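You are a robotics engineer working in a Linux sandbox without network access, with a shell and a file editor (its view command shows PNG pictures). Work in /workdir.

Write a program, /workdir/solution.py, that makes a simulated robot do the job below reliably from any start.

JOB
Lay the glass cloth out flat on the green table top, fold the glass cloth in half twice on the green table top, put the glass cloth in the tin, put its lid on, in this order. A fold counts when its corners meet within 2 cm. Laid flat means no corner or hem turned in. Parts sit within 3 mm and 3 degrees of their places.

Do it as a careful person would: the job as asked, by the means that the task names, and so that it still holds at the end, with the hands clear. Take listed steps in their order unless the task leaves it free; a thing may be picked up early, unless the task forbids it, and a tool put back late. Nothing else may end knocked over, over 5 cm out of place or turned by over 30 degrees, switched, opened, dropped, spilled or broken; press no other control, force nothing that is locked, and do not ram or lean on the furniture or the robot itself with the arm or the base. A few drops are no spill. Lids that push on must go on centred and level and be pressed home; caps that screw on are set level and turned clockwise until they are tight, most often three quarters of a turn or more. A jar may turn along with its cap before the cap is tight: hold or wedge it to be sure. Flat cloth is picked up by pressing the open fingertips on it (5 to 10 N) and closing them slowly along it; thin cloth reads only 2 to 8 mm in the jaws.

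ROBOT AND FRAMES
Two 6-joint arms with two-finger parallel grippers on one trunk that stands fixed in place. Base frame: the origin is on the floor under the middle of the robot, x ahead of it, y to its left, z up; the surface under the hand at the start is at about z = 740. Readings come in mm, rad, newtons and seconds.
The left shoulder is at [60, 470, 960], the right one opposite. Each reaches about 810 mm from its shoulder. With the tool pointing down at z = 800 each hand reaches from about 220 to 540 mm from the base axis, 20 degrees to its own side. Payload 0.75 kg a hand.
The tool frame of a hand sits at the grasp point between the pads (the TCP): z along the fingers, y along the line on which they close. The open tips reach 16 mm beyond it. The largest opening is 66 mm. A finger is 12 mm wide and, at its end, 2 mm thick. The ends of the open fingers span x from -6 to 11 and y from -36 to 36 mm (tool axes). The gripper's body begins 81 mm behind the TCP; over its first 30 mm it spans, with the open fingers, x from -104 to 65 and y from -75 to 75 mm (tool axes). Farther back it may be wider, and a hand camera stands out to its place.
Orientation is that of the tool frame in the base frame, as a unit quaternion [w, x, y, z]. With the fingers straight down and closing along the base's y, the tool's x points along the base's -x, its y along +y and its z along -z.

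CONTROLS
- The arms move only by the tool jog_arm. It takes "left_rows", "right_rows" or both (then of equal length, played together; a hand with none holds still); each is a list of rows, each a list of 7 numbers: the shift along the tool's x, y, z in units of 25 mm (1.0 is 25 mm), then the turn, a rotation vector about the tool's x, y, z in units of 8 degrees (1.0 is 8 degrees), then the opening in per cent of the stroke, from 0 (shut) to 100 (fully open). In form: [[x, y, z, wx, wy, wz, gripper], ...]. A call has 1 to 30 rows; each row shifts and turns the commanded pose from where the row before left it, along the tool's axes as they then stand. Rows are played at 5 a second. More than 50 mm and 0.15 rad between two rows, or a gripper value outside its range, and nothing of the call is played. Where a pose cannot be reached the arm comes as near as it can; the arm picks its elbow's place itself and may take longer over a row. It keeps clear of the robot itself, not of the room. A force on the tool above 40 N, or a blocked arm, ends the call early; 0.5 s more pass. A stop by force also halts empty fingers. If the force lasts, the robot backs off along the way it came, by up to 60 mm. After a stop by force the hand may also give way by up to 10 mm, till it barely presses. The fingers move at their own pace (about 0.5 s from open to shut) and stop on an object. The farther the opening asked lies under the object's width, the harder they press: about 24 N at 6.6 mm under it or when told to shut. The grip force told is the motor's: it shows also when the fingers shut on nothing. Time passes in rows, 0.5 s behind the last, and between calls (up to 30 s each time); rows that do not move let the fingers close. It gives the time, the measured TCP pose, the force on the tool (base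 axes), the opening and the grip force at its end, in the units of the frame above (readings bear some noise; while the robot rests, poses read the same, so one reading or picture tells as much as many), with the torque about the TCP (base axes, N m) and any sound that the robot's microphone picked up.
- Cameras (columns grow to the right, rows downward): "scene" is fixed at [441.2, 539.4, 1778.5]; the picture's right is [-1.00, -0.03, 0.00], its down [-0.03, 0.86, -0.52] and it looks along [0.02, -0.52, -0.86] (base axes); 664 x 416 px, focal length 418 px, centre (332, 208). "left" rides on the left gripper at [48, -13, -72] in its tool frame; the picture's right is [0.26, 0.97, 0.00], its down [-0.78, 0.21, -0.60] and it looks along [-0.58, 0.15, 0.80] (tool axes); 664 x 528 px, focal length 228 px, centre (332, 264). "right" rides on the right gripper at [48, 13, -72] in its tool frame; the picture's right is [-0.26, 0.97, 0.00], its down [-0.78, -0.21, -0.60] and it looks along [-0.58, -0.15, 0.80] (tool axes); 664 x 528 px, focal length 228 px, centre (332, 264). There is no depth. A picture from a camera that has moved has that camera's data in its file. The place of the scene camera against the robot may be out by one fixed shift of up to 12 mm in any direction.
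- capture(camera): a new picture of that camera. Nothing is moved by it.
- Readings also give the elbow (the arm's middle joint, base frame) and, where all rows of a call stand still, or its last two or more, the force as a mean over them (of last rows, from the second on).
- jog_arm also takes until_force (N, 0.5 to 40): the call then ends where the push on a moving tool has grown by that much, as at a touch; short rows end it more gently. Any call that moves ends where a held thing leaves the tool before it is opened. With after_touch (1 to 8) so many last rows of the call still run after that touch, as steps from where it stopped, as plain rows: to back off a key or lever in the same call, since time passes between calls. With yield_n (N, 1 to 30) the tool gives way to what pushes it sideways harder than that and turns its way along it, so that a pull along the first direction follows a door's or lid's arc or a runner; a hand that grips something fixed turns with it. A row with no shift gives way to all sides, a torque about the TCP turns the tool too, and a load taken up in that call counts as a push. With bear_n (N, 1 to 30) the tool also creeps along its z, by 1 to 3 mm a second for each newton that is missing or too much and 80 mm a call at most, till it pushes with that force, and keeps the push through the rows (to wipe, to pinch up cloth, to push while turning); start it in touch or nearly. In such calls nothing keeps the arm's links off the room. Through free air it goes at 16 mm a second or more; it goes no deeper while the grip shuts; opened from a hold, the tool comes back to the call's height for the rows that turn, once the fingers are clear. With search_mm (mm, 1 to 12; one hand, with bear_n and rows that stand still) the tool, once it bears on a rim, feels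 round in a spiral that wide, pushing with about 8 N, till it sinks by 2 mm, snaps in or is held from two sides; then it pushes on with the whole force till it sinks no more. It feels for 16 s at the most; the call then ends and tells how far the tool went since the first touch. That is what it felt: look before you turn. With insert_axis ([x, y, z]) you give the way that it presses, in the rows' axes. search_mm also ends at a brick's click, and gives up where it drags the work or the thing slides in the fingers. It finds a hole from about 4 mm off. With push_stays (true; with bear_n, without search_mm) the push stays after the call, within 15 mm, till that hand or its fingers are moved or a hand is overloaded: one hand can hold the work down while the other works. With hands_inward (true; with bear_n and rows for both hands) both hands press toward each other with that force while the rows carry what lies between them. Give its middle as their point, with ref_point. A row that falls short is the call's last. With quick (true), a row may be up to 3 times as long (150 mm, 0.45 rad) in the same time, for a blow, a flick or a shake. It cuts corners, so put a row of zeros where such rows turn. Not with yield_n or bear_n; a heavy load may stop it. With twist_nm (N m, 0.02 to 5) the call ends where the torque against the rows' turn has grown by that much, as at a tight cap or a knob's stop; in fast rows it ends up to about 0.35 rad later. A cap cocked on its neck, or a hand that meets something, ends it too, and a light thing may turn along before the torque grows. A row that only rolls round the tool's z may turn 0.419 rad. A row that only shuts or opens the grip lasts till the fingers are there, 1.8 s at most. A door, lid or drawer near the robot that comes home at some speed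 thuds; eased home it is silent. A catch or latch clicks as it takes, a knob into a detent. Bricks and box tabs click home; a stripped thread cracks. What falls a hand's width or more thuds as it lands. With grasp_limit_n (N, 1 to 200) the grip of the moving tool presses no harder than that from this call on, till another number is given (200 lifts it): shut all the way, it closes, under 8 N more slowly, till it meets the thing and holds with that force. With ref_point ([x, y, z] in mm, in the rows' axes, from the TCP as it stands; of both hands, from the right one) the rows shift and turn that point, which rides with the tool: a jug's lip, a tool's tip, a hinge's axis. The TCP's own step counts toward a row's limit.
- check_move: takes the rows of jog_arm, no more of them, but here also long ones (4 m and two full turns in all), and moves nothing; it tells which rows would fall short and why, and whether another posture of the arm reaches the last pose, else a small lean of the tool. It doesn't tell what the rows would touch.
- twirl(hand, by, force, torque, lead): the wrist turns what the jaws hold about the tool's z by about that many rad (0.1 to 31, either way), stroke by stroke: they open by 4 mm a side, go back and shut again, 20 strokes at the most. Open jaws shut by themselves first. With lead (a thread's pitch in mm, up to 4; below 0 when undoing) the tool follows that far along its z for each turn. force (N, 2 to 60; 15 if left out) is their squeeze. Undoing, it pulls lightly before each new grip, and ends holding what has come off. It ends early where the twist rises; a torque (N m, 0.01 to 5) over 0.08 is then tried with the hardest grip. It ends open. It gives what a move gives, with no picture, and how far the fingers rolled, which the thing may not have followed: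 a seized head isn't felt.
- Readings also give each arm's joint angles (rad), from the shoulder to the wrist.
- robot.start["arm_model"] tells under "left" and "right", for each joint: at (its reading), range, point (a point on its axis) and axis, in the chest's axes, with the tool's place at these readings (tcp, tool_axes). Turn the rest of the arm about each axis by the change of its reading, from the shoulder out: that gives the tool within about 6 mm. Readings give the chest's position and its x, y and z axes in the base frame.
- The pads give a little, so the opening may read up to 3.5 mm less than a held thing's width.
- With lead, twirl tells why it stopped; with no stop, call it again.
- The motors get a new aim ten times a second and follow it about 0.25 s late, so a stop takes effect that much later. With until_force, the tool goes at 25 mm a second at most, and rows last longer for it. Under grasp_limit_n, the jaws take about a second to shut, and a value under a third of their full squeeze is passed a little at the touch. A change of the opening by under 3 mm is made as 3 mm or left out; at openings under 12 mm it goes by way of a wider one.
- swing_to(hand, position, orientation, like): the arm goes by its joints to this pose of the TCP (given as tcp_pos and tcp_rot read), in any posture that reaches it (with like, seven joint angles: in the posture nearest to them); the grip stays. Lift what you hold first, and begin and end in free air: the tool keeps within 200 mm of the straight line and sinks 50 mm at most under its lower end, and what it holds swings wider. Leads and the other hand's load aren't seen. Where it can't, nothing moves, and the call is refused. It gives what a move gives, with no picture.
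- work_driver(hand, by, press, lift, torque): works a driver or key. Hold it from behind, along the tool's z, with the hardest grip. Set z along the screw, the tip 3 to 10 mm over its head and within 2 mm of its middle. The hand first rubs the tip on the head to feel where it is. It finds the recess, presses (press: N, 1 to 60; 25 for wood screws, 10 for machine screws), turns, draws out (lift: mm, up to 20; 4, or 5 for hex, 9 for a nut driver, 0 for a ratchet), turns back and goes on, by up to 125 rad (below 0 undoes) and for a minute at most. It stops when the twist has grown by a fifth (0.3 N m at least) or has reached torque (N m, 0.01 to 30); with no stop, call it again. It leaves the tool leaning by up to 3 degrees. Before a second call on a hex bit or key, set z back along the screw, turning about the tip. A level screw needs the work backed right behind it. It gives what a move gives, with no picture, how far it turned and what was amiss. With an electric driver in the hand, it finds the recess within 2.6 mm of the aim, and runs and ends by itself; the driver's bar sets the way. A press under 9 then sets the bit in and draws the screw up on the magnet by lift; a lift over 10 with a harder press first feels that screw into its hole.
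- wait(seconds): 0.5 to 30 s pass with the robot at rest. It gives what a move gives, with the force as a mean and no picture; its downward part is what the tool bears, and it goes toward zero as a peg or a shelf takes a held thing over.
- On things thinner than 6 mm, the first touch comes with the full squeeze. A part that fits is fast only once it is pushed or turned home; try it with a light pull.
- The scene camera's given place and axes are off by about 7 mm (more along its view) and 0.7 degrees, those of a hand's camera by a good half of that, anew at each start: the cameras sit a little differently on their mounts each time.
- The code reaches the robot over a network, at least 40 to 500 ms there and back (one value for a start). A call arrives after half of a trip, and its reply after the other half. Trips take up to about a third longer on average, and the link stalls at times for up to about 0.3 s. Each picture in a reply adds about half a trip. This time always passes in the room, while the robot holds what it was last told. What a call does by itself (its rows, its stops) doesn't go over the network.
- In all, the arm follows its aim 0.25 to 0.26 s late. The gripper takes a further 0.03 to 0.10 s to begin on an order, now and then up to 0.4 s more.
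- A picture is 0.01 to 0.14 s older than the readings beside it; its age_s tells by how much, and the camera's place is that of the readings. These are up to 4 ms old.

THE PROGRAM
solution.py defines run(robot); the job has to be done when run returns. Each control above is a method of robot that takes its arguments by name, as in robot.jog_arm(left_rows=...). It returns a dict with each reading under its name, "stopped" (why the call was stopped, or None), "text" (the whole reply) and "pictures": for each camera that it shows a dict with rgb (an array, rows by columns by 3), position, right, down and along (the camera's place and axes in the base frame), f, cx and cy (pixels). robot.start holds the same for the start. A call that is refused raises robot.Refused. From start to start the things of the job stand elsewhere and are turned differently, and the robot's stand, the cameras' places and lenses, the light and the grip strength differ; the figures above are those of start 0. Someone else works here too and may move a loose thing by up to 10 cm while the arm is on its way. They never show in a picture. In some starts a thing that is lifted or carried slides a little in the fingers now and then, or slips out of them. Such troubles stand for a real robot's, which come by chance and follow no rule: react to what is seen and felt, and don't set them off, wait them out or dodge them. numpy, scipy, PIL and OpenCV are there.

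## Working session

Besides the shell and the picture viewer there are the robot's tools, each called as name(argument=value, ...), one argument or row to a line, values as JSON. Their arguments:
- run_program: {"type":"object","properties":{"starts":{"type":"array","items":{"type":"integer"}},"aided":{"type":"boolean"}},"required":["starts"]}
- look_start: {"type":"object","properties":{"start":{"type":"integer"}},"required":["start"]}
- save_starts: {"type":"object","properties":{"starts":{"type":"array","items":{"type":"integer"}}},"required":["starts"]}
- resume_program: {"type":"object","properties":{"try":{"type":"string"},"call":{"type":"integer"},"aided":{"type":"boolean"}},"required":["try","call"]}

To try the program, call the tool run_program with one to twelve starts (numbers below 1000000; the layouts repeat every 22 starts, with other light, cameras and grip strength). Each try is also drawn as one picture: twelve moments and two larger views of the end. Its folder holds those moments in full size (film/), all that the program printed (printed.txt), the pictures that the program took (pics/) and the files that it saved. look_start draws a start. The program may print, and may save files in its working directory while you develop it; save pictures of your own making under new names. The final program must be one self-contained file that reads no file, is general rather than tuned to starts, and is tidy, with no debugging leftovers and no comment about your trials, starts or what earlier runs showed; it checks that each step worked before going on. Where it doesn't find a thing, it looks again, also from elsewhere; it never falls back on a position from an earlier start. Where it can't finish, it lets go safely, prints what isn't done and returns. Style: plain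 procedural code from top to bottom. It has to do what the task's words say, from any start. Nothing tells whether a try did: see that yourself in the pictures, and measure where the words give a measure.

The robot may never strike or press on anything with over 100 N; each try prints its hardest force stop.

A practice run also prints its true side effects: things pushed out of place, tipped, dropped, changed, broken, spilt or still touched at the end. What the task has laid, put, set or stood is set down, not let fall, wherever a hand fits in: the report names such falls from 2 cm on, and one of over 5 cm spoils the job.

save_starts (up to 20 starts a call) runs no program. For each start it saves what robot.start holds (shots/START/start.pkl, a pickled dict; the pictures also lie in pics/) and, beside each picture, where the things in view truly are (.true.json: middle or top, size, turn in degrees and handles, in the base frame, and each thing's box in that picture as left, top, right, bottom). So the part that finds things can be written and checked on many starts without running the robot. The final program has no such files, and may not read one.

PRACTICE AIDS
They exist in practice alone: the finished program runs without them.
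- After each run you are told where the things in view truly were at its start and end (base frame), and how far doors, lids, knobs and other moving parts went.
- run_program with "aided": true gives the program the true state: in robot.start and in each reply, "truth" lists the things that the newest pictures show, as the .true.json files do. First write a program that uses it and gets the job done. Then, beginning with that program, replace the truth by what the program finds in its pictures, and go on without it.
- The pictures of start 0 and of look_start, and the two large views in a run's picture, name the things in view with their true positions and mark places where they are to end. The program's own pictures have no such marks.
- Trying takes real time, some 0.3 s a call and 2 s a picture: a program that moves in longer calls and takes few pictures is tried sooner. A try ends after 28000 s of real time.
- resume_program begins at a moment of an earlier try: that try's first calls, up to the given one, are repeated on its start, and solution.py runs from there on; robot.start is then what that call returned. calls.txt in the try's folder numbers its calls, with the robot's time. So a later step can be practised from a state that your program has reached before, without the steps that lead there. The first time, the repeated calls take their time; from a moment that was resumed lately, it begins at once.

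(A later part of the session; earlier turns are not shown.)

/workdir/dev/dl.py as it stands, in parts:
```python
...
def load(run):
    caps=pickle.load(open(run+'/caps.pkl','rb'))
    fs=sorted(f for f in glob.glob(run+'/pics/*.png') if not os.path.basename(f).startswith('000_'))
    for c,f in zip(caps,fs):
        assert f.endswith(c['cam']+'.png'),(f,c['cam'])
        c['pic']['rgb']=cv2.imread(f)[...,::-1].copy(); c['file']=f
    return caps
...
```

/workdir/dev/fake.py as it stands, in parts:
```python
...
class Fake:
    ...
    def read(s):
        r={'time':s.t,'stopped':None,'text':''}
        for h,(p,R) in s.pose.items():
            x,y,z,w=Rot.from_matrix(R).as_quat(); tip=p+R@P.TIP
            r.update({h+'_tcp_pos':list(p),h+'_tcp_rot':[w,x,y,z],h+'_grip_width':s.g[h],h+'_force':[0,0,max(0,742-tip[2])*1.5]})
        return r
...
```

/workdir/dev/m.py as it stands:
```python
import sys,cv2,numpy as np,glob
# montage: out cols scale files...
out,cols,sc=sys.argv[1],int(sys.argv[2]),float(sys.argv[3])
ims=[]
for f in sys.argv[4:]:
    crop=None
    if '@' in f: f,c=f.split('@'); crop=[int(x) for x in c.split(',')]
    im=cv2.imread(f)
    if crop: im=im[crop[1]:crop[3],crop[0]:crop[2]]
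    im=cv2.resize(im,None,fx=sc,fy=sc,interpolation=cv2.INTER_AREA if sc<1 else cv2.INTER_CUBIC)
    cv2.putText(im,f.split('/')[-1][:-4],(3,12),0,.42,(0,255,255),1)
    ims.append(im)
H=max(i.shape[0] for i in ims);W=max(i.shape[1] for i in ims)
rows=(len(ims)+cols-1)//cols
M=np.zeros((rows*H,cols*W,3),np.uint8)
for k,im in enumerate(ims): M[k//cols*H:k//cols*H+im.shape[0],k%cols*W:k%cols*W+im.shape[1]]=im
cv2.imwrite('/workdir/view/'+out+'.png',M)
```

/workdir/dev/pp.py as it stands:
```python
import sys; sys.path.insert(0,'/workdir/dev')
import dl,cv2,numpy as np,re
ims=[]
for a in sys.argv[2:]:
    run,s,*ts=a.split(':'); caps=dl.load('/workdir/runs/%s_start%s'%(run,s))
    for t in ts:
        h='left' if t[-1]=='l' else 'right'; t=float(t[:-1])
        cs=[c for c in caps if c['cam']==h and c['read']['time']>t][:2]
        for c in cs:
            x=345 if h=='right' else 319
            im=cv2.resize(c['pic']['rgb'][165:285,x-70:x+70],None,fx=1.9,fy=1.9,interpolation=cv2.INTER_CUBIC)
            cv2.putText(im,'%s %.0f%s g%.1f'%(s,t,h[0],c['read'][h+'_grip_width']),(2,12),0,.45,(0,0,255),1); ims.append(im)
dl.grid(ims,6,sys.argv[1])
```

View /workdir/view/a.png

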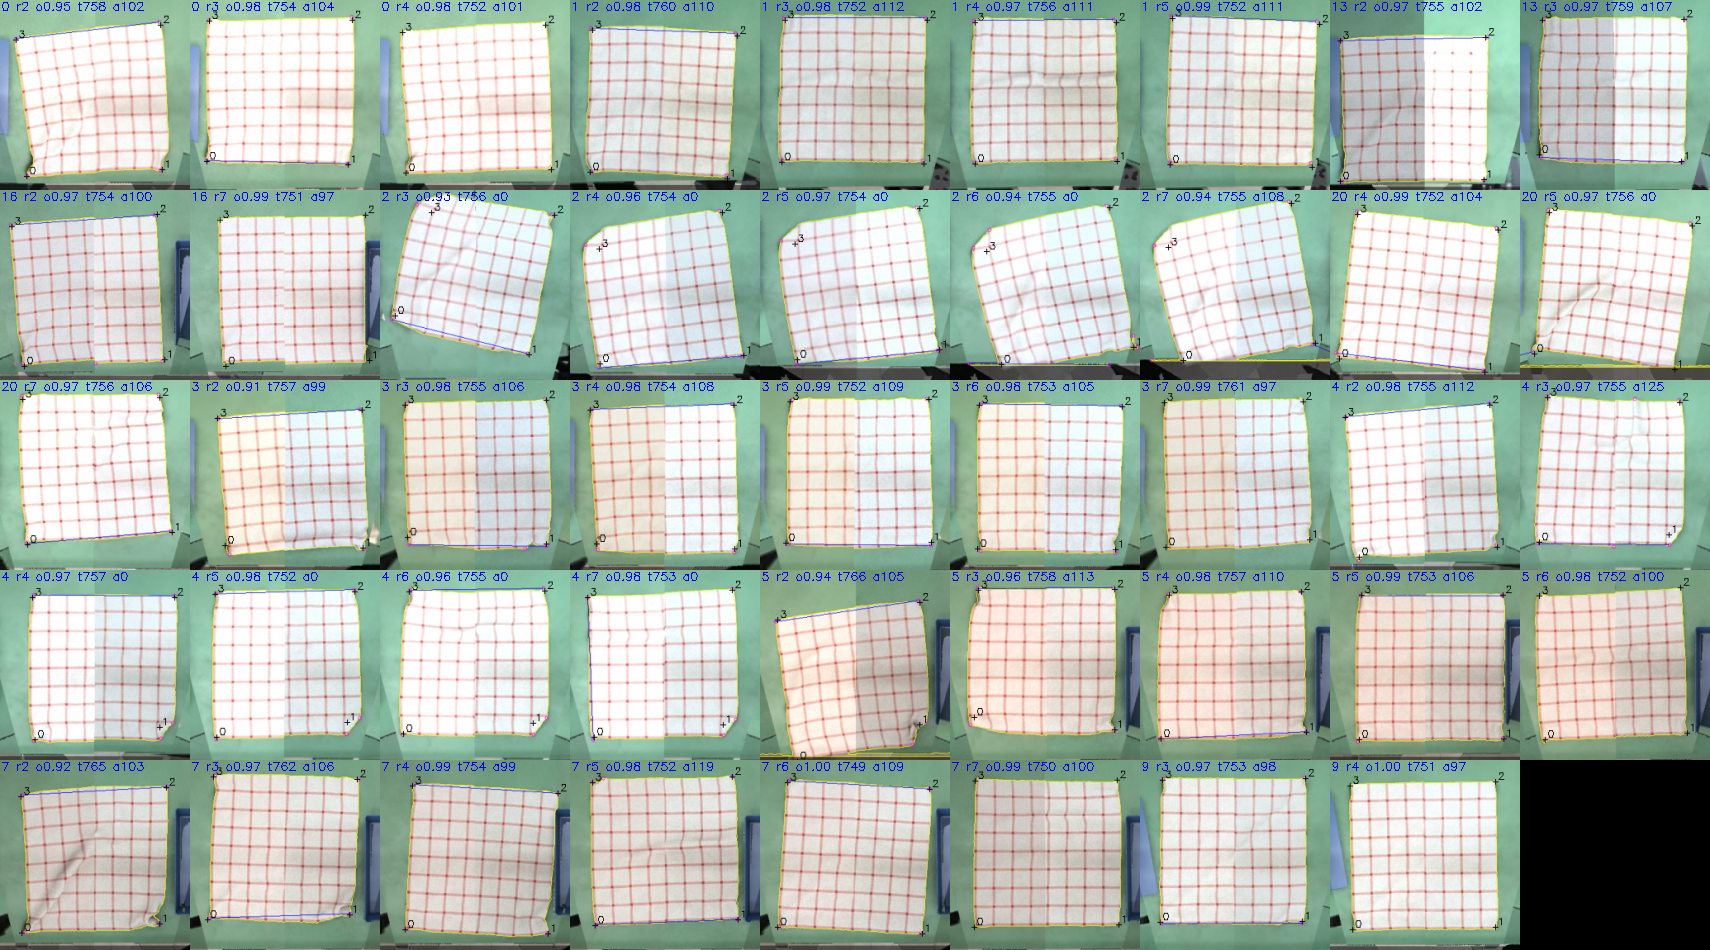

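```bash
cd /workdir && grep -E "TRUE|ROUND" runs/013_start4/log.txt | cut -c1-120 | sed -n '8,34p'; grep -E "TRUE|ROUND" runs/013_start2/log.txt | cut -c1-120 | sed -n '4,22p'; python3 dev/m.py a 8 0.65 $(ls runs/013_start4/d*r.png | sed -n '2,17p') $(ls runs/013_start2/d*l.png | head -16)
```

```text
 69.6 TRUE survey open 0.39 top 789.0 ((271 119 748) (319 -82 741) (530 -13 741) (536 120 741))
 74.0 TRUE survey open 0.39 top 789.0 ((271 119 748) (319 -82 741) (530 -13 741) (536 120 741))
 74.0 ROUND 1 area 0.40 a hem is short or bent, a corner is blunt
131.8 TRUE hang open 0.10 top 1148.0 ((702 157 1128) (703 -166 1128) (652 -204 843) (690 123 792))
144.1 TRUE rel open 0.98 top 755.0 ((227 161 755) (253 -175 741) (597 -157 746) (568 193 741))
150.3 TRUE survey open 0.98 top 755.0 ((227 161 755) (253 -175 741) (597 -157 746) (568 193 741))
150.3 ROUND 2 area 1.04 a hem is short or bent, a corner is blunt
183.1 TRUE hang open 0.13 top 1139.0 ((237 189 810) (255 -148 796) (239 -158 1139) (256 158 1123))
199.9 TRUE rel open 0.97 top 755.0 ((279 185 749) (297 -131 741) (618 -157 751) (630 165 743))
206.2 TRUE survey open 0.97 top 755.0 ((279 185 749) (297 -131 741) (618 -157 751) (630 165 743))
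206.2 ROUND 3 area 1.03 a hem is short or bent, a corner is blunt
246.0 TRUE hang open 0.11 top 1144.0 ((686 150 1125) (711 -158 1116) (710 -188 829) (701 154 825))
268.2 TRUE rel open 0.97 top 757.0 ((246 146 754) (276 -156 741) (591 -194 750) (592 151 741))
274.1 TRUE survey open 0.97 top 757.0 ((246 146 754) (276 -156 741) (591 -194 750) (592 151 741))
274.1 ROUND 4 area 1.04 3 corners show
312.2 TRUE hang open 0.13 top 1139.0 ((227 162 807) (265 -158 835) (250 -151 1132) (239 157 1114))
324.2 TRUE rel open 0.98 top 752.0 ((267 166 752) (303 -151 741) (620 -170 752) (614 169 741))
330.3 TRUE survey open 0.98 top 752.0 ((267 166 752) (303 -151 741) (620 -170 752) (614 169 741))
330.3 ROUND 5 area 1.04 3 corners show
362.1 TRUE hang open 0.14 top 1142.0 ((233 174 819) (258 -151 830) (251 -153 1131) (250 149 1121))
374.0 TRUE rel open 0.96 top 755.0 ((276 174 752) (301 -141 741) (622 -169 750) (621 160 741))
380.3 TRUE survey open 0.96 top 755.0 ((276 174 752) (301 -141 741) (622 -169 750) (621 160 741))
380.3 ROUND 6 area 1.03 3 corners show
412.2 TRUE hang open 0.13 top 1140.0 ((215 177 813) (251 -147 825) (248 -150 1134) (234 156 1116))
425.9 TRUE rel open 0.98 top 753.0 ((267 172 753) (298 -141 741) (624 -164 746) (605 187 741))
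432.1 TRUE survey open 0.98 top 753.0 ((267 172 753) (298 -141 741) (624 -164 746) (605 187 741))
432.1 ROUND 7 area 1.04 3 corners show
 25.5 TRUE tin lid (453.0 349.0 757.0) 90.0 tilt 0
 29.8 TRUE survey open 0.30 top 793.0 ((417 82 752) (364 -34 741) (557 -22 741) (584 106 742))
 29.8 ROUND 0 area 0.31 a hem is short or bent, a corner is blunt
 57.8 TRUE survey open 0.51 top 785.0 ((370 60 758) (276 -156 741) (550 -29 741) (536 108 742))
 61.0 TRUE survey open 0.51 top 785.0 ((370 60 758) (276 -156 741) (550 -29 741) (536 108 742))
 61.0 ROUND 1 area 0.53 a hem is short or bent, a corner is blunt
 95.6 TRUE hang open 0.12 top 1153.0 ((683 128 1149) (702 -128 1105) (699 -96 823) (651 164 931))
110.9 TRUE rel open 0.86 top 763.0 ((269 131 754) (257 -161 741) (600 -109 747) (459 191 741))
115.9 TRUE survey open 0.86 top 763.0 ((269 131 754) (257 -161 741) (600 -109 747) (459 191 741))
115.9 ROUND 2 area 0.91 a hem is short or bent, a corner is blunt
159.3 TRUE hang open 0.17 top 1142.0 ((258 198 864) (229 -135 807) (242 -153 1140) (252 148 1099))
171.7 TRUE rel open 0.93 top 756.0 ((369 194 741) (273 -131 742) (611 -193 747) (619 105 741))
177.3 TRUE survey open 0.93 top 756.0 ((369 194 741) (273 -131 742) (611 -193 747) (619 105 741))
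177.3 ROUND 3 area 0.98 3 corners show
209.4 TRUE hang open 0.13 top 1142.0 ((687 172 1120) (695 -162 1117) (728 -122 798) (695 183 876))
221.9 TRUE rel open 0.96 top 754.0 ((237 159 741) (256 -191 745) (604 -138 748) (516 160 741))
227.2 TRUE survey open 0.96 top 754.0 ((237 159 741) (256 -191 745) (604 -138 748) (516 160 741))
227.2 ROUND 4 area 1.02 3 corners show
286.7 TRUE rel open 0.97 top 754.0 ((230 148 741) (252 -197 750) (596 -148 748) (508 154 741))
```

View /workdir/view/a.png

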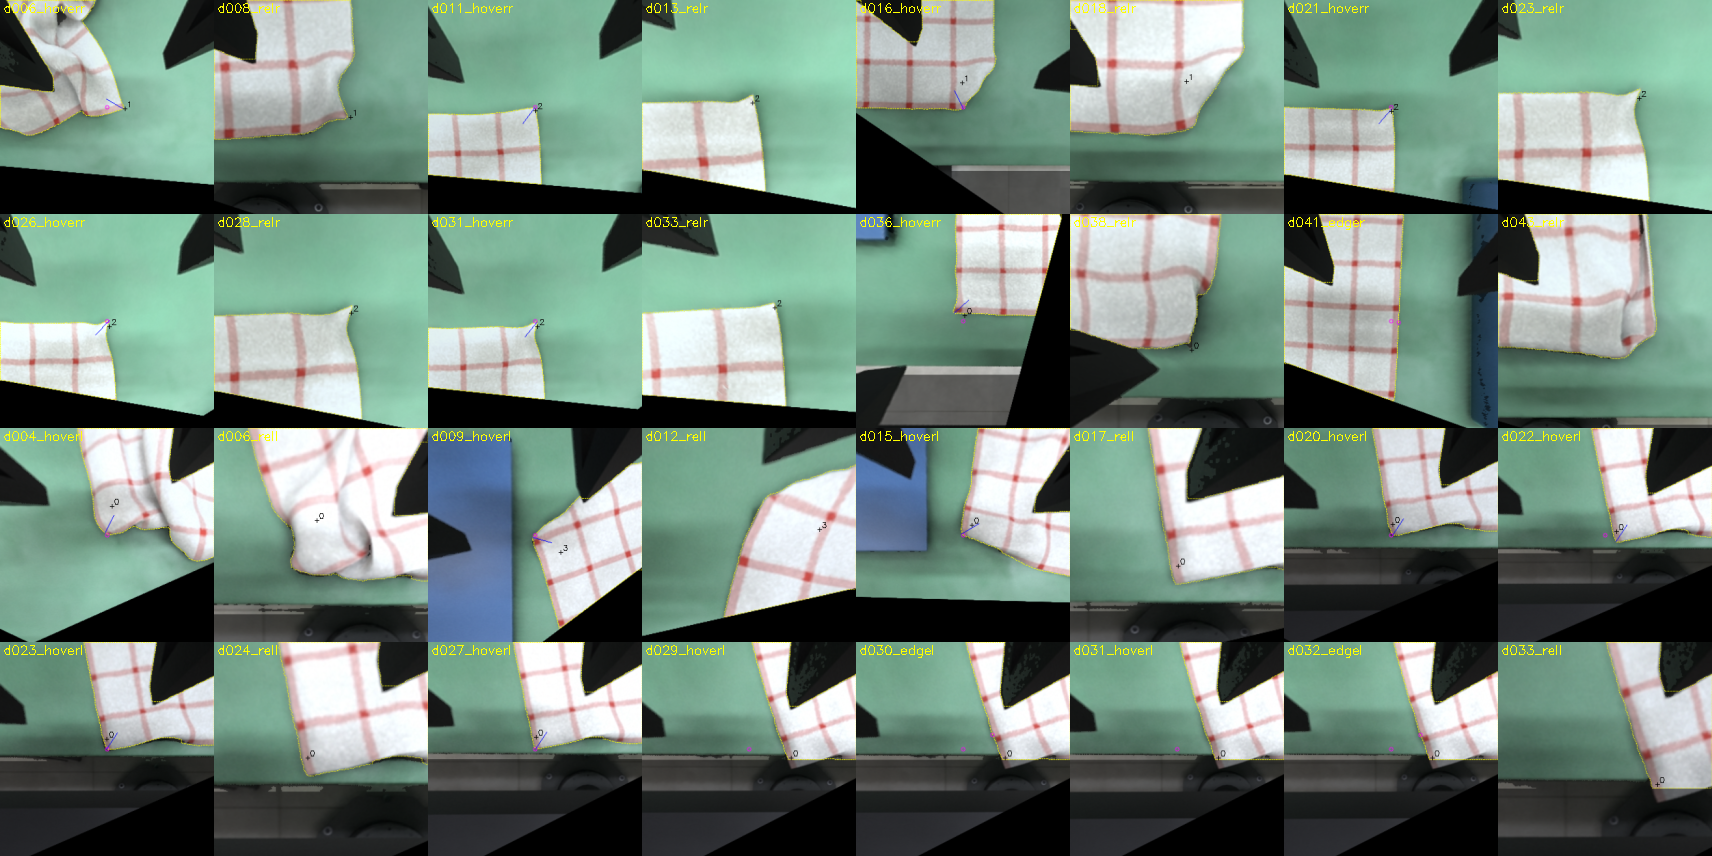

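```bash
cd /workdir && cat dev/pin.py | head -40; python3 dev/pin.py runs/013_start* | awk '{print}' | grep -E " g ?0\.|g0\.|g 0" | head -40 | cut -c1-160
```

```text
import sys,re,glob
for run in sys.argv[1:]:
    L=open(run+'/log.txt').read().split('\n'); print('==',run,[l[6:] for l in L if 'along=' in l][:1])
    for i,l in enumerate(L):
        if ' landing ' in l:
            j=i+1; pr=[]
            while j<len(L) and not re.search(r' g [0-3]\.?\d* w',L[j]) or (j<len(L) and ' . ' in L[j] and not pr): 
                if ' pressed ' in L[j]: pr.append(L[j])
                j+=1
            hs=re.findall(r'(left|right)=\[(.*?)\]',l)
            k=max(n for n in range(i,j) if ' pressed ' in L[n])
            for n,(h,land) in enumerate(hs):
                after=[x for x in L[k:k+8] if '  . '+h[0] in x]
                m=re.search(r'\. . \[(.*?)\].*(hd \S+ tl \S+).* g (\S+)',after[0]); g2=re.search(r' g (\S+)',after[1]).group(1)
                p=re.search(h+r'=\((.*?\] \S+)\)',L[k]).group(1)
                print(l[:6],h[0],'at',[round(float(v)) for v in m.group(1).split()],m.group(2),'land',[round(float(v)) for v in land.split()],'press',p,'n',len(pr),'g',m.group(3),g2,'EMPTY' if float(g2)<.35 else '')
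277.5  l at [250, 286, 743] hd 2 tl 1 land [0, -1, 23] press [4.4 -2.54 3.7] 0.03 n 4 g 0.00 0.00 EMPTY
467.9  r at [417, -46, 741] hd -49 tl 20 land [-2, 0, 15] press [-1.45 7.0 1.80] 5.4 n 4 g 0.00 0.00 EMPTYTraceback (most recent call last):
  File "/workdir/dev/pin.py", line 14, in <module>
    m=re.search(r'\. . \[(.*?)\].*(hd \S+ tl \S+).* g (\S+)',after[0]); g2=re.search(r' g (\S+)',after[1]).group(1)
                                                             ~~~~~^^^
IndexError: list index out of range
```

```bash
cd /workdir && cat > dev/pin.py <<'EOF'
import sys,re
def rows(run):
    L=open(run+'/log.txt').read().split('\n'); var=''
    for i,l in enumerate(L):
        if ' VAR ' in l: var=','.join(re.findall(r'=(\S+)',l))
        if 'STATE flat' in l: var='fold'
        if ' landing ' in l:
            k=i
            for j in range(i+1,min(i+16,len(L))):
                if ' landing ' in L[j]: break
                if ' pressed ' in L[j]: k=j
            for h,land in re.findall(r'(left|right)=\[(.*?)\]',l):
                after=[x for x in L[k:k+8] if '  . '+h[0] in x]
                try:
                    m=re.search(r'\. . \[(.*?)\].*(hd \S+ tl \S+).* g (\S+)',after[0]); g2=re.search(r' g (\S+)',after[1]).group(1)
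                    p=re.search(h+r'=\((.*?\] \S+)\)',L[k]).group(1)
                except Exception: continue
                yield dict(t=float(L[k].split()[0]),h=h[0],var=var,at=[round(float(v)) for v in m.group(1).split()],pose=m.group(2),land=[round(float(v)) for v in land.split()],press=p,g=float(m.group(3)),g2=float(g2))
if __name__=='__main__':
    for run in sys.argv[1:]:
        for r in rows(run): print(run.split('start')[1],*r.values(),'EMPTY' if r['g2']<.35 else '')
EOF
python3 dev/pin.py runs/013_start* > /tmp/pins.txt; wc -l /tmp/pins.txt; grep EMPTY /tmp/pins.txt | cut -c1-130; awk '{n[$4]++; if($NF=="EMPTY")e[$4]++} END{for(k in n)print k,n[k],e[k]}' /tmp/pins.txt
```

```text
183 /tmp/pins.txt
1 288.1 r 8,9,30,0 [311, -192, 743] hd 33 tl 7 [1, -1, 10] [11.0 4.6 3.2] 11.2 4.8 0.0 EMPTY
16 284.8 l 13,9,32,0 [250, 286, 743] hd 2 tl 1 [0, -1, 23] [4.4 -2.54 3.7] 0.03 0.0 0.0 EMPTY
16 475.1 r fold [417, -46, 741] hd -49 tl 20 [-2, 0, 15] [-1.45 7.0 1.80] 5.4 0.0 0.0 EMPTY
18 179.4 l 24,10,40,1 [245, 60, 742] hd -165 tl 12 [1, -1, 13] [4.9 -0.99 2.19] 6.8 0.0 0.0 EMPTY
18 296.6 l 10,9,40,2 [556, 109, 755] hd -0 tl 13 [2, -2, 25] [11.5 -5.6 15.2] 7.9 0.0 0.0 EMPTY
18 306.0 l 10,9,40,2 [562, 90, 755] hd -0 tl 13 [4, -2, 26] [10.9 -5.0 15.4] 8.0 0.0 0.0 EMPTY
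2 130.3 r 10,9,40,2 [599, -86, 747] hd 13 tl 26 [1, 3, 10] [4.9 7.2 7.1] 9.4 0.0 0.0 EMPTY
2 242.7 l 8,9,30,0 [236, 152, 744] hd 9 tl 1 [0, 0, 14] [3.7 -3.5 4.1] 0.44 0.0 0.0 EMPTY
2 260.2 l 8,9,30,0 [235, 136, 744] hd 9 tl 0 [1, -1, 26] [3.0 -1.85 3.7] -0.50 0.0 0.0 EMPTY
2 276.7 l 8,9,30,0 [238, 136, 744] hd 9 tl 1 [0, 0, 28] [4.3 -2.90 5.1] -0.01 0.0 0.0 EMPTY
2 309.8 l 8,9,30,0 [228, 144, 745] hd 12 tl -4 [0, 0, 28] [4.0 -2.14 5.7] 0.38 0.0 0.0 EMPTY
2 327.1 l 8,9,30,0 [232, 141, 745] hd 12 tl -4 [0, 1, 29] [3.6 -1.88 5.5] 0.19 0.0 0.0 EMPTY
2 343.5 l 8,9,30,0 [236, 137, 745] hd 12 tl -4 [0, 0, 28] [3.7 -1.92 5.1] 0.32 0.0 0.0 EMPTY
20 250.2 r 8,9,30,0 [226, -137, 750] hd -1 tl 1 [0, -2, 13] [4.1 1.20 10.2] -0.10 0.0 0.0 EMPTY
20 268.6 r 8,9,30,0 [237, -126, 750] hd -1 tl 1 [2, -1, 34] [4.0 -0.03 10.3] 0.12 0.0 0.0 EMPTY
20 285.5 r 8,9,30,0 [245, -115, 748] hd -1 tl 1 [1, 1, 34] [3.2 0.74 8.6] 0.41 0.0 0.0 EMPTY
20 407.1 r 13,9,32,1 [309, -172, 750] hd 9 tl 1 [0, 2, 34] [3.3 3.5 11.6] -0.20 0.0 0.0 EMPTY
20 425.2 r 13,9,32,1 [296, -156, 749] hd 9 tl 1 [-3, 0, 34] [3.00 2.56 9.7] 0.17 0.0 0.0 EMPTY
20 450.2 r 13,9,32,1 [301, -152, 760] hd 9 tl 1 [0, 1, 35] [2.14 0.30 24.4] 1.68 0.0 0.0 EMPTY
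20 485.2 r fold [464, -159, 744] hd 3 tl 1 [-1, 0, 36] [3.2 1.27 4.8] 0.14 0.0 0.0 EMPTY
20 503.3 r fold [464, -143, 744] hd 3 tl 1 [-2, 2, 36] [3.0 2.26 5.1] 0.09 0.0 0.0 EMPTY
20 520.5 r fold [463, -137, 745] hd 2 tl 1 [0, 0, 37] [2.94 1.72 6.3] -0.24 0.0 0.0 EMPTY
3 337.1 l fold [428, -8, 745] hd -110 tl 17 [1, -1, 11] [5.6 -1.65 5.4] 9.8 0.0 0.0 EMPTY
4 89.6 r 8,9,30,0 [328, -65, 742] hd 10 tl 1 [-1, 0, 13] [3.9 4.3 1.56] 10.1 1.4 0.3 EMPTY
13,9,32,1 22 3
8,9,30,0 35 11
13,9,32,2 24 
10,9,40,2 31 3
24,10,40,1 21 1
fold 30 5
13,9,32,0 20 1
```

```bash
cd /workdir && grep -A8 "LOST" runs/013_start18/log.txt | head -14 | cut -c1-330; echo; awk '$1>226 && $1<256' runs/013_start20/log.txt | grep -E "\. r|pressed|landing" | cut -c1-130
```

```text
 94.2 LOST right None [212.5 58.0 814.5] [210.2 68.3 766.9] time: 94.2
left_tcp_pos: [156.0, 200.5, 947.0]
left_tcp_rot: [0.003, 0.586, 0.81, 0.011]
left_force: [1.0, -1.6, 1.0]
left_ft_torque: [0.1, 0.01, -0.05]
left_grip_width: 65.9
left_grip_force: 0.0
left_joint angles: [1.244, -0.155, 0.0, 2.133, -0.023, 1.173, -0.002]
left_elbow: [63.7, 457.8, 1265.8]
--
 95.0 LOST right None [208.8 63.3 810.1] [207.5 78.8 766.9] time: 95.0
left_tcp_pos: [155.9, 200.5, 947.0]
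left_tcp_rot: [0.003, 0.586, 0.81, 0.011]
left_force: [1.2, -1.0, 1.6]

226.7   . r [256.5 -201.2 746.1] lag [2.47 1.43 -1.90] hd 7 tl 0 F [2.30 3.9 -2.90] g 23.8 w1119
228.1   . r [253.8 -207.4 823.5] lag [-0.18 -4.8 -6.5] hd 8 tl -0 F [-1.40 -0.30 -3.4] g 23.8 w1127
229.9   . r [254.2 -207.3 824.0] lag [0.23 -4.7 -6.0] hd 7 tl -0 F [1.20 -0.50 -2.60] g 66.1 w1130
235.3   . r [422.8 -187.4 1011.7] lag [-4.2 -1.94 -2.65] hd 90 tl 15 F [-5.6 -3.0 -1.90] g 66.1 w1141
240.9   . r [235.1 -134.6 818.4] lag [6.3 1.12 3.4] hd -1 tl 1 F [0.10 0.60 1.50] g 66.1 w1151
243.7   . r [228.6 -130.9 752.7] lag [3.7 3.8 3.7] hd -1 tl 1 F [0.20 1.10 1.90] g 30.1 w1159
246.0   . r [225.2 -136.3 753.4] lag [4.0 2.07 4.4] hd -1 tl 1 F [-0.40 2.00 3.0] g 30.1 w1166
246.0 landing left=[-1.25 2.45 5.2] right=[0.30 -1.71 13.4]
247.1   . r [225.3 -136.4 751.3] lag [4.2 2.02 14.2] hd -1 tl 1 F [-0.10 0.80 1.50] g 30.1 w1170
247.1 pressed left=([8.0 5.3 3.4] 8.2) right=([4.2 2.02 11.3] -0.20)
248.1   . r [225.3 -136.6 751.2] lag [4.2 1.82 17.6] hd -1 tl 1 F [0.30 0.80 2.20] g 30.1 w1175
248.1 pressed left=([7.9 5.4 3.3] 9.7) right=([4.2 1.82 11.2] 0.50)
249.2   . r [225.3 -137.0 750.3] lag [4.1 1.40 20.1] hd -1 tl 1 F [-0.70 -0.60 1.90] g 30.1 w1180
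249.2 pressed left=([7.9 5.4 3.3] 10.9) right=([4.1 1.40 10.3] 0.20)
250.2   . r [225.3 -137.2 750.2] lag [4.1 1.20 23.5] hd -1 tl 1 F [-0.30 0.70 1.60] g 30.1 w1184
250.2 pressed left=([7.9 5.4 3.3] 10.7) right=([4.1 1.20 10.2] -0.10)
253.0   . r [225.9 -137.4 750.1] lag [4.7 1.01 23.4] hd -1 tl 1 F [0.30 1.80 1.30] g 0.00 w1205
255.7   . r [223.6 -142.3 765.9] lag [2.43 -3.9 13.9] hd -1 tl 1 F [0.10 1.20 -2.70] g 0.00 w1222
```

```bash
cd /workdir && ls runs/013_start13/d0[12]* | xargs -n1 basename | tr '\n' ' '; python3 dev/m.py a 8 0.65 $(ls runs/013_start13/d*.png | sed -n '18,33p') $(ls runs/013_start1/d*.png | grep -E "survey|hover|last" | tail -8) $(ls runs/013_start18/d*.png | grep -E "survey|hover|last" | head -24)
```

```text
d010_hoverr.png d011_rell.png d012_relr.png d013_survey.png d014_hoverl.png d015_hoverr.png d016_rell.png d017_relr.png d018_survey.png d019_hoverl.png d020_hoverr.png d021_rell.png d022_relr.png d023_survey.png d024_hoverl.png d025_hoverr.png d026_survey.png d027_hoverl.png d028_hoverr.png d029_edger.png 
```

View /workdir/view/a.png

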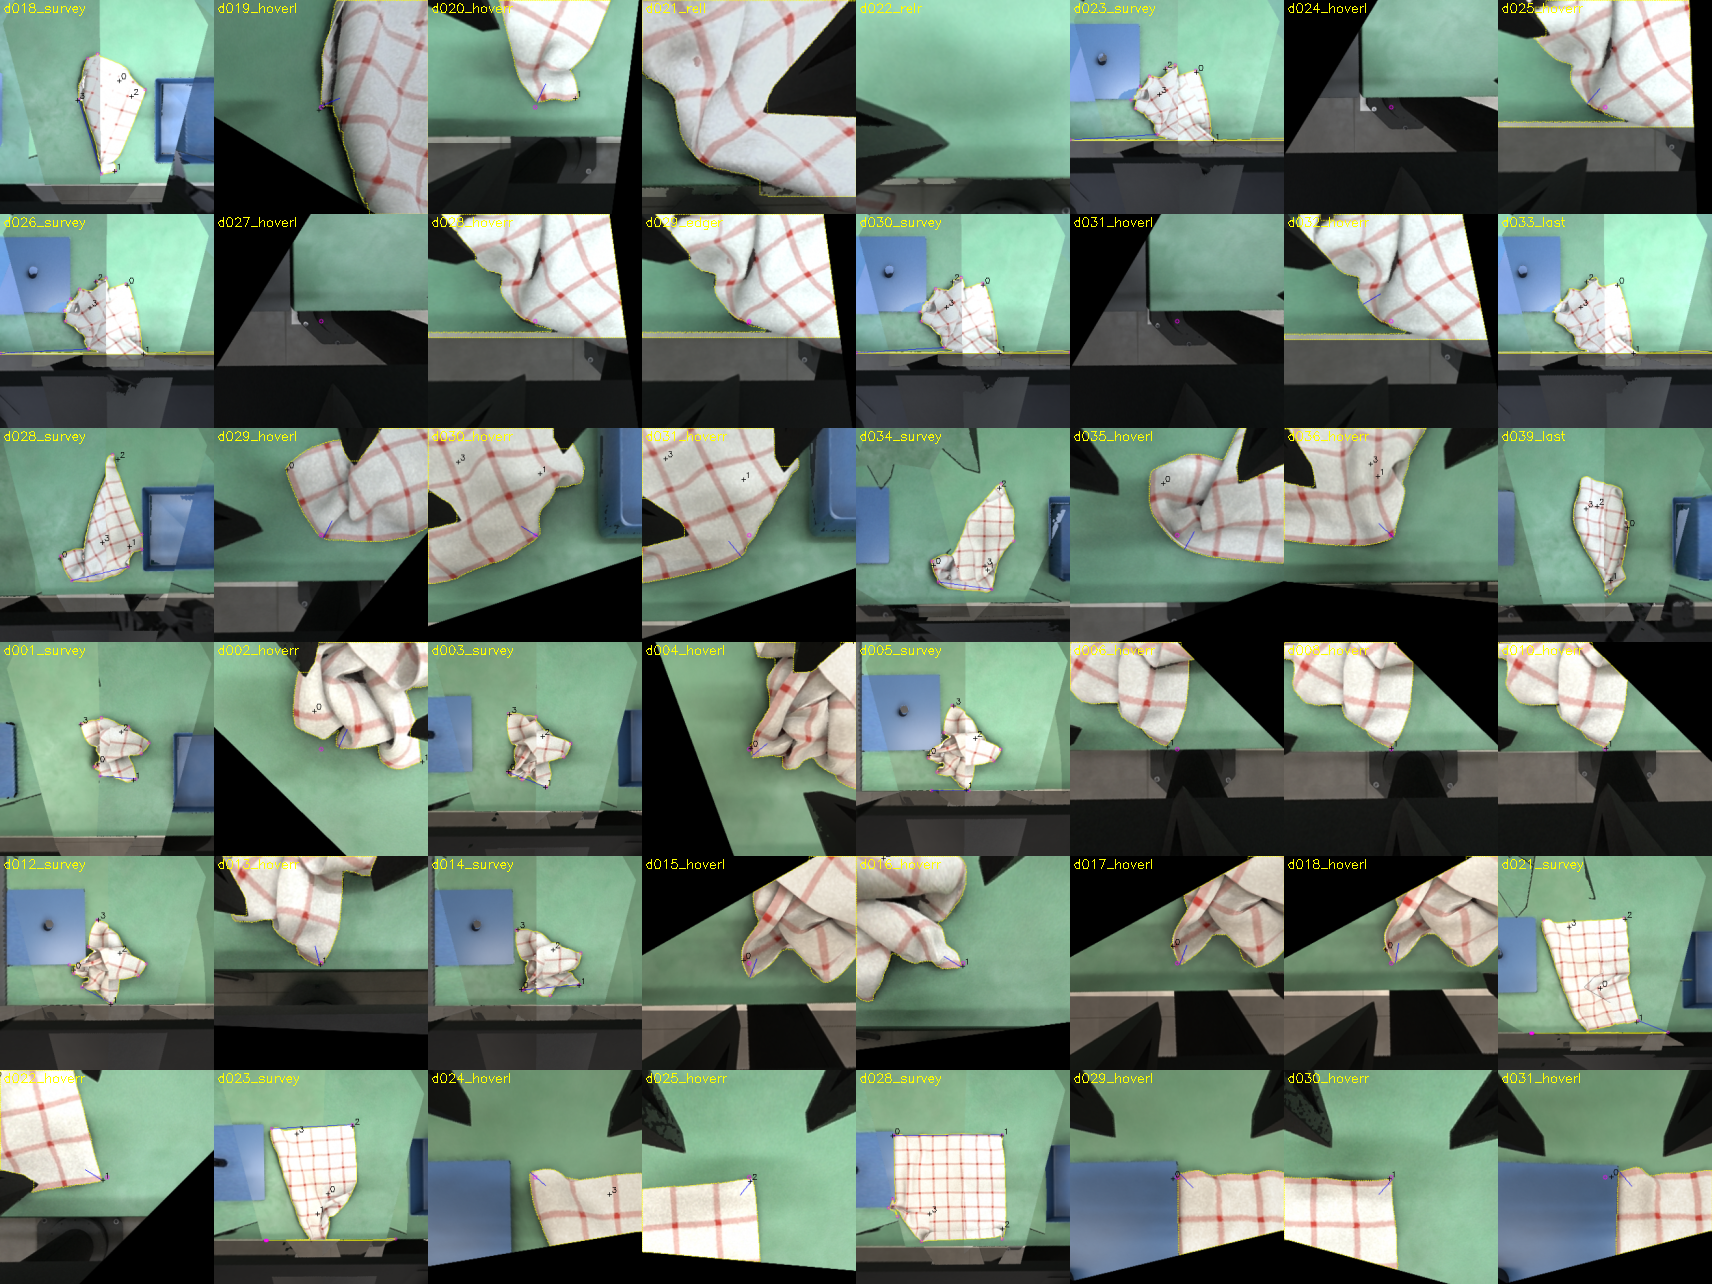

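```bash
cd /workdir && for a in "1 248 255" "1 350 359" "13 156 163.5"; do set -- $a; echo == $a; awk -v a=$2 -v b=$3 '$1>a && $1<b' runs/013_start$1/log.txt | grep -E "^ *[0-9.]+ +(\. l|span|LOST l|pressed)" | cut -c1-125; done; echo; grep -h " span " runs/013_start*/log.txt | awk '$5>14{printf "%s/%s/%s ", $3,$4,$5}'
```

```text
== 1 248 255
249.0   . l [633.4 139.8 746.0] lag [4.9 -5.0 16.8] hd -1 tl 29 F [-7.1 5.5 10.3] g 39.5 w1249
249.0 pressed left=([4.9 -5.0 6.0] 8.5) right=([1.67 4.9 3.8] 9.0)
251.0   . l [628.8 128.4 746.4] lag [0.35 -16.4 17.3] hd -2 tl 29 F [-4.1 1.70 8.9] g 1.50 w1263
252.7   . l [622.1 130.2 746.7] lag [-6.4 -14.6 -5.3] hd -2 tl 28 F [7.1 -8.1 -1.20] g 1.50 w1281
254.5 LOST left stopped in row 4 (left hand): the held thing left the tool; the commanded pose is now the measured one [601.6
254.5   . l [609.9 116.7 823.5] lag [0.00 0.00 0.00] hd -1 tl 27 F [-7.3 6.5 0.60] g 0.00 w1297
== 1 350 359
351.4   . l [277.9 56.5 744.2] lag [10.8 -9.5 17.5] hd 5 tl -7 F [0.20 1.70 9.4] g 2.30 w1718
353.2   . l [273.7 60.9 753.7] lag [6.6 -5.1 1.73] hd 5 tl -8 F [3.0 -6.0 -2.20] g 2.30 w1730
357.4   . l [445.0 66.7 1133.4] lag [5.0 -0.30 -6.6] hd -23 tl 31 F [-0.50 0.10 -2.10] g 1.70 w1749
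358.5 LOST left stopped in row 1 (left hand): the held thing left the tool; the commanded pose is now the measured one [438.3
358.5   . l [445.5 66.8 1139.6] lag [0.00 0.00 0.00] hd -23 tl 32 F [-0.50 1.60 -0.20] g 0.00 w1754
358.5 span 158.1 134.1 24.0
== 13 156 163.5
160.0   . l [312.6 117.8 743.4] lag [5.2 -11.3 11.4] hd -5 tl 1 F [0.50 -1.00 10.0] g 6.2 w879
161.3   . l [306.3 122.3 751.2] lag [-1.09 -6.7 -0.80] hd -5 tl 0 F [2.40 -4.2 -2.20] g 3.5 w894
162.9 LOST left stopped in row 1 (left hand): the held thing left the tool; the commanded pose is now the measured one [308.5
162.9   . l [305.9 129.8 757.2] lag [0.00 0.00 0.00] hd -5 tl -0 F [-0.10 0.80 -0.40] g 0.00 w904

316.3/296.4/20.0 343.0/320.9/22.1 331.0/308.9/22.1 317.6/301.8/15.8 289.0/270.0/19.0 288.1/270.2/17.9 343.0/321.0/22.0 153.2/129.9/23.3 158.1/134.1/24.0 326.8/311.1/15.6 299.6/278.8/20.8 271.6/255.0/16.5 337.0/320.5/16.5 331.0/315.5/15.5 331.0/312.2/18.8 331.0/312.5/18.5 343.0/327.7/15.3 343.0/324.5/18.5 152.5/131.7/20.8 267.1/233.5/33.5 291.9/275.5/16.4 277.8/259.2/18.6 331.0/311.8/19.2 343.0/324.3/18.7 249.6/233.9/15.7 241.9/225.9/16.0 343.0/327.3/15.7 331.0/316.9/14.1 333.7/314.3/19.4 355.0/337.0/18.0 355.0/339.9/15.1 343.0/322.4/20.6 343.0/322.9/20.1 319.0/304.1/14.9 329.5/313.6/15.8 331.0/315.3/15.7 319.0/299.5/19.5 319.0/301.3/17.7 319.0/301.3/17.7 319.0/300.6/18.4 343.0/324.3/18.7 296.1/278.3/17.8 319.0/303.9/15.1 307.0/290.4/16.6 343.0/319.9/23.1 319.0/303.4/15.6 300.0/284.0/16.0 307.0/289.5/17.5 307.0/289.8/17.2 319.0/303.7/15.3 343.0/320.2/22.8 355.0/336.8/18.2 287.0/272.0/15.0 355.0/337.3/17.7 
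```

```bash
cd /workdir && cat > dev/mv.py <<'EOF'
import sys,pickle,glob,numpy as np
for d in sorted(glob.glob('runs/%s_start*'%sys.argv[1])):
    last={}; out=[]
    for c in pickle.load(open(d+'/caps.pkl','rb')):
        for t in c['truth'] or []:
            if t['name'] in('tin','tin lid') and 'centre' in t:
                p=np.array(t['centre'][:2])
                if t['name'] in last and np.linalg.norm(p-last[t['name']])>2: out.append('%s t%.0f %s->%s'%(t['name'],c['read']['time'],last[t['name']].astype(int),p.astype(int)))
                last[t['name']]=p
    print(d.split('start')[1],'; '.join(out))
EOF
python3 dev/mv.py 013; grep -E "LOST|pressed|landing" runs/013_start18/log.txt | awk '$1>165 && $1<175' | cut -c1-250; awk '$1>160 && $1<173' runs/013_start18/log.txt | grep -E " \. " | cut -c1-120
```

```text
0 tin lid t22 [502 192]->[445 240]
1 tin lid t23 [396 251]->[452 342]
13 tin lid t21 [461 222]->[446 286]
16 tin lid t31 [415 484]->[445 517]; tin t475 [ 410 -180]->[ 410 -191]; tin t483 [ 410 -191]->[ 407 -198]
18 tin lid t22 [549 180]->[449 237]; tin lid t298 [449 237]->[454 225]; tin lid t301 [454 225]->[453 227]; tin lid t308 [453 227]->[461 212]; tin lid t310 [461 212]->[460 214]; tin lid t314 [460 214]->[461 212]; tin lid t316 [461 212]->[465 204]
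2 tin lid t26 [443 275]->[453 349]
20 tin lid t28 [552 276]->[616 321]; tin lid t43 [616 321]->[449 349]
3 tin lid t19 [428 221]->[365 223]; tin lid t30 [365 223]->[445 338]
4 tin lid t32 [438 262]->[452 356]
5 tin lid t23 [559 361]->[451 407]
7 tin t272 [ 410 -280]->[ 411 -283]
9 tin lid t27 [408 161]->[446 238]
166.6 pressed left=([4.9 -2.57 2.35] 2.39) right=([-2.61 11.4 11.8] 0.04)
168.0 pressed left=([5.0 -2.80 2.36] 10.2) right=([-2.72 10.9 7.2] -0.03)
169.4 pressed left=([5.0 -2.90 2.36] 10.8) right=([-2.39 11.1 4.8] 2.97)
170.8 pressed left=([5.1 -2.90 2.36] 11.5) right=([-1.32 12.5 4.7] 10.4)
172.0 LOST left stopped in row 1 (left hand): the force on the tool passed its limit at 40 N (the readings are from after the stop); the commanded pose is now the measured one [240.3 75.9 755.3] [237.0 73.1 744.9] time: 172.0
172.0 LOST right stopped in row 1 (left hand): the force on the tool passed its limit at 40 N (the readings are from after the stop); the commanded pose is now the measured one [273.6 -48.5 762.7] [273.6 -59.7 740.1] time: 172.0
161.2   . l [273.1 66.7 822.9] lag [2.83 -1.04 7.9] hd -165 tl 11 F [0.90 -0.40 1.60] g 65.9 w632
161.2   . r [260.6 -54.7 832.1] lag [-0.39 8.4 17.1] hd 22 tl 17 F [0.40 0.70 2.00] g 65.9 w632
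163.0   . l [248.6 60.6 756.1] lag [4.8 -3.3 7.1] hd -165 tl 11 F [0.10 -0.90 1.90] g 40.0 w641
163.0   . r [268.3 -46.7 763.8] lag [-4.2 7.8 14.8] hd 22 tl 17 F [-2.20 -4.0 1.80] g 40.0 w641
165.0   . l [244.2 64.0 756.3] lag [5.3 -3.3 7.3] hd -165 tl 11 F [0.00 -0.60 1.70] g 40.0 w650
165.0   . r [274.2 -51.1 766.0] lag [-2.47 11.2 17.0] hd 22 tl 17 F [0.80 0.80 2.50] g 40.0 w650
166.6   . l [243.8 64.7 742.3] lag [4.9 -2.57 6.9] hd -165 tl 11 F [0.20 1.20 6.3] g 40.2 w660
166.6   . r [274.1 -50.9 751.8] lag [-2.61 11.4 16.8] hd 22 tl 17 F [-0.20 0.20 1.90] g 40.0 w660
168.0   . l [243.9 64.5 742.4] lag [5.0 -2.80 11.0] hd -165 tl 11 F [-1.20 5.9 12.5] g 40.5 w668
168.0   . r [274.0 -51.5 747.2] lag [-2.72 10.9 16.5] hd 22 tl 17 F [0.30 -0.20 1.60] g 40.0 w668
169.4   . l [243.9 64.4 742.4] lag [5.0 -2.90 11.0] hd -165 tl 11 F [-1.60 6.3 13.0] g 40.6 w676
169.4   . r [274.3 -51.2 744.8] lag [-2.39 11.1 18.4] hd 22 tl 17 F [-0.80 -1.90 5.3] g 40.0 w676
170.8   . l [244.0 64.4 742.4] lag [5.1 -2.90 11.0] hd -165 tl 11 F [-0.70 7.4 13.3] g 40.6 w684
170.8   . r [275.3 -49.8 744.7] lag [-1.32 12.5 22.6] hd 22 tl 18 F [-3.1 -5.6 12.3] g 40.2 w684
172.0   . l [242.2 70.3 741.8] lag [0.00 0.00 0.00] hd -165 tl 12 F [-0.70 0.90 -0.10] g 1.90 w697
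172.0   . r [277.1 -50.5 744.7] lag [0.00 0.00 0.00] hd 22 tl 18 F [-0.20 -2.10 2.80] g 4.6 w697
```

```bash
cd /workdir && for s in 3 5 7 9; do echo == $s; awk '/STATE flat/{f=1} /STATE fold1/{f=0} f' runs/013_start$s/log.txt | grep -E "edge|landing|pressed|TRUE fold| g [0-9]\." | head -9 | cut -c1-128; done; python3 dev/pp.py b $(for s in 3 5 7 9; do t=$(awk '/STATE flat/{f=1} f&&/pressed/{t=$1} f&&/ g [0-9]\./{print t; exit}' runs/013_start$s/log.txt); echo 013:$s:${t}l:${t}r; done)
```

```text
== 3
300.4 edge left [442.1 163.7] [441.6 172.7]
300.4 edge right [453.3 -169.8] [454.1 -179.7]
304.2 landing left=[-0.59 -0.81 14.6] right=[0.20 0.13 14.1]
305.7 pressed left=([4.3 -0.30 3.8] 6.6) right=([2.11 1.98 4.6] 9.1)
312.0   . l [441.5 157.4 743.6] lag [4.3 -2.42 9.3] hd -89 tl 5 F [-3.8 2.30 8.5] g 2.30 w1617
312.0   . r [455.3 -166.1 744.3] lag [3.9 3.6 10.1] hd 93 tl 0 F [-2.20 -0.50 11.4] g 7.0 w1617
313.8   . l [436.1 161.5 744.0] lag [-1.18 1.67 -8.0] hd -89 tl 4 F [2.60 -2.40 -1.80] g 2.30 w1628
313.8   . r [450.5 -170.0 745.0] lag [-0.94 -0.38 -7.0] hd 93 tl -1 F [5.4 5.4 -2.40] g 2.30 w1628
317.4   . l [477.5 167.1 943.3] lag [-2.54 1.22 -0.27] hd -91 tl 0 F [-6.7 4.7 -2.70] g 2.30 w1641
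== 5
264.9 edge left [431.3 216.3] [431.7 225.3]
264.9 edge right [451.5 -129.1] [451.5 -135.5]
268.5 landing left=[-0.85 -1.73 13.4] right=[0.69 -0.08 14.8]
270.0 pressed left=([5.4 -2.98 3.8] 4.8) right=([-0.42 6.8 0.02] 3.1)
271.4 pressed left=([6.2 -3.7 3.9] 13.3) right=([0.66 7.8 -0.12] 7.1)
277.6   . l [433.5 206.7 743.4] lag [8.3 -7.8 12.1] hd -88 tl 1 F [-1.70 1.50 11.1] g 2.80 w1354
277.6   . r [454.6 -122.4 739.9] lag [2.42 8.8 11.4] hd 92 tl 1 F [-0.80 -1.20 9.1] g 2.30 w1354
278.8   . l [425.7 210.8 745.9] lag [0.52 -3.7 -6.1] hd -88 tl 0 F [5.1 -4.9 -2.80] g 2.80 w1365
278.8   . r [448.8 -126.9 742.7] lag [-3.3 4.2 -9.3] hd 92 tl 0 F [4.2 5.2 -3.4] g 2.30 w1365
== 7
364.2 edge left [449.4 198.5] [449.4 206.8]
364.2 edge right [447.9 -143.7] [446.8 -152.2]
369.4 landing left=[1.01 0.24 12.6] right=[0.87 -0.65 16.1]
371.3 pressed left=([3.8 -3.1 2.94] 7.5) right=([2.75 3.5 1.88] 3.2)
373.1 pressed left=([4.0 -3.2 2.95] 7.8) right=([3.3 3.9 1.78] 7.5)
380.5   . l [451.3 192.7 742.9] lag [5.0 -5.7 8.1] hd -91 tl 1 F [-1.50 1.30 7.6] g 2.30 w1717
380.5   . r [451.0 -139.2 742.2] lag [5.0 5.6 13.1] hd 90 tl 1 F [-3.9 -3.0 9.9] g 3.0 w1717
382.9   . l [445.4 196.7 743.7] lag [-0.86 -1.72 -8.3] hd -91 tl -0 F [4.4 -2.70 -2.50] g 2.30 w1729
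382.9   . r [445.3 -144.1 744.2] lag [-0.61 0.64 -7.8] hd 90 tl -1 F [4.4 4.8 -3.2] g 2.60 w1729
== 9
224.3 edge left [420.0 91.1] [418.9 97.0]
224.3 edge right [426.3 -253.8] [425.9 -258.1]
229.4 landing left=[0.30 -0.41 12.6] right=[0.15 1.76 11.3]
231.3 pressed left=([5.3 -1.58 3.9] 8.3) right=([4.3 3.1 2.44] 6.6)
238.7   . l [419.1 81.4 743.8] lag [3.7 -4.3 10.5] hd -89 tl 1 F [-2.00 1.40 10.2] g 7.9 w1059
238.7   . r [427.9 -244.3 742.3] lag [5.5 2.98 6.5] hd 91 tl 0 F [-1.20 0.60 10.2] g 4.6 w1059
241.6   . l [413.7 87.2 744.2] lag [-1.67 1.42 -7.8] hd -89 tl -0 F [1.80 -2.00 -1.70] g 2.40 w1089
241.6   . r [422.4 -247.4 743.8] lag [0.10 -0.13 -8.2] hd 90 tl -0 F [3.5 3.9 -2.30] g 2.40 w1089
245.6   . l [480.3 86.7 942.8] lag [0.27 2.85 -0.78] hd -90 tl 12 F [-7.7 6.1 -1.60] g 2.40 w1116
```

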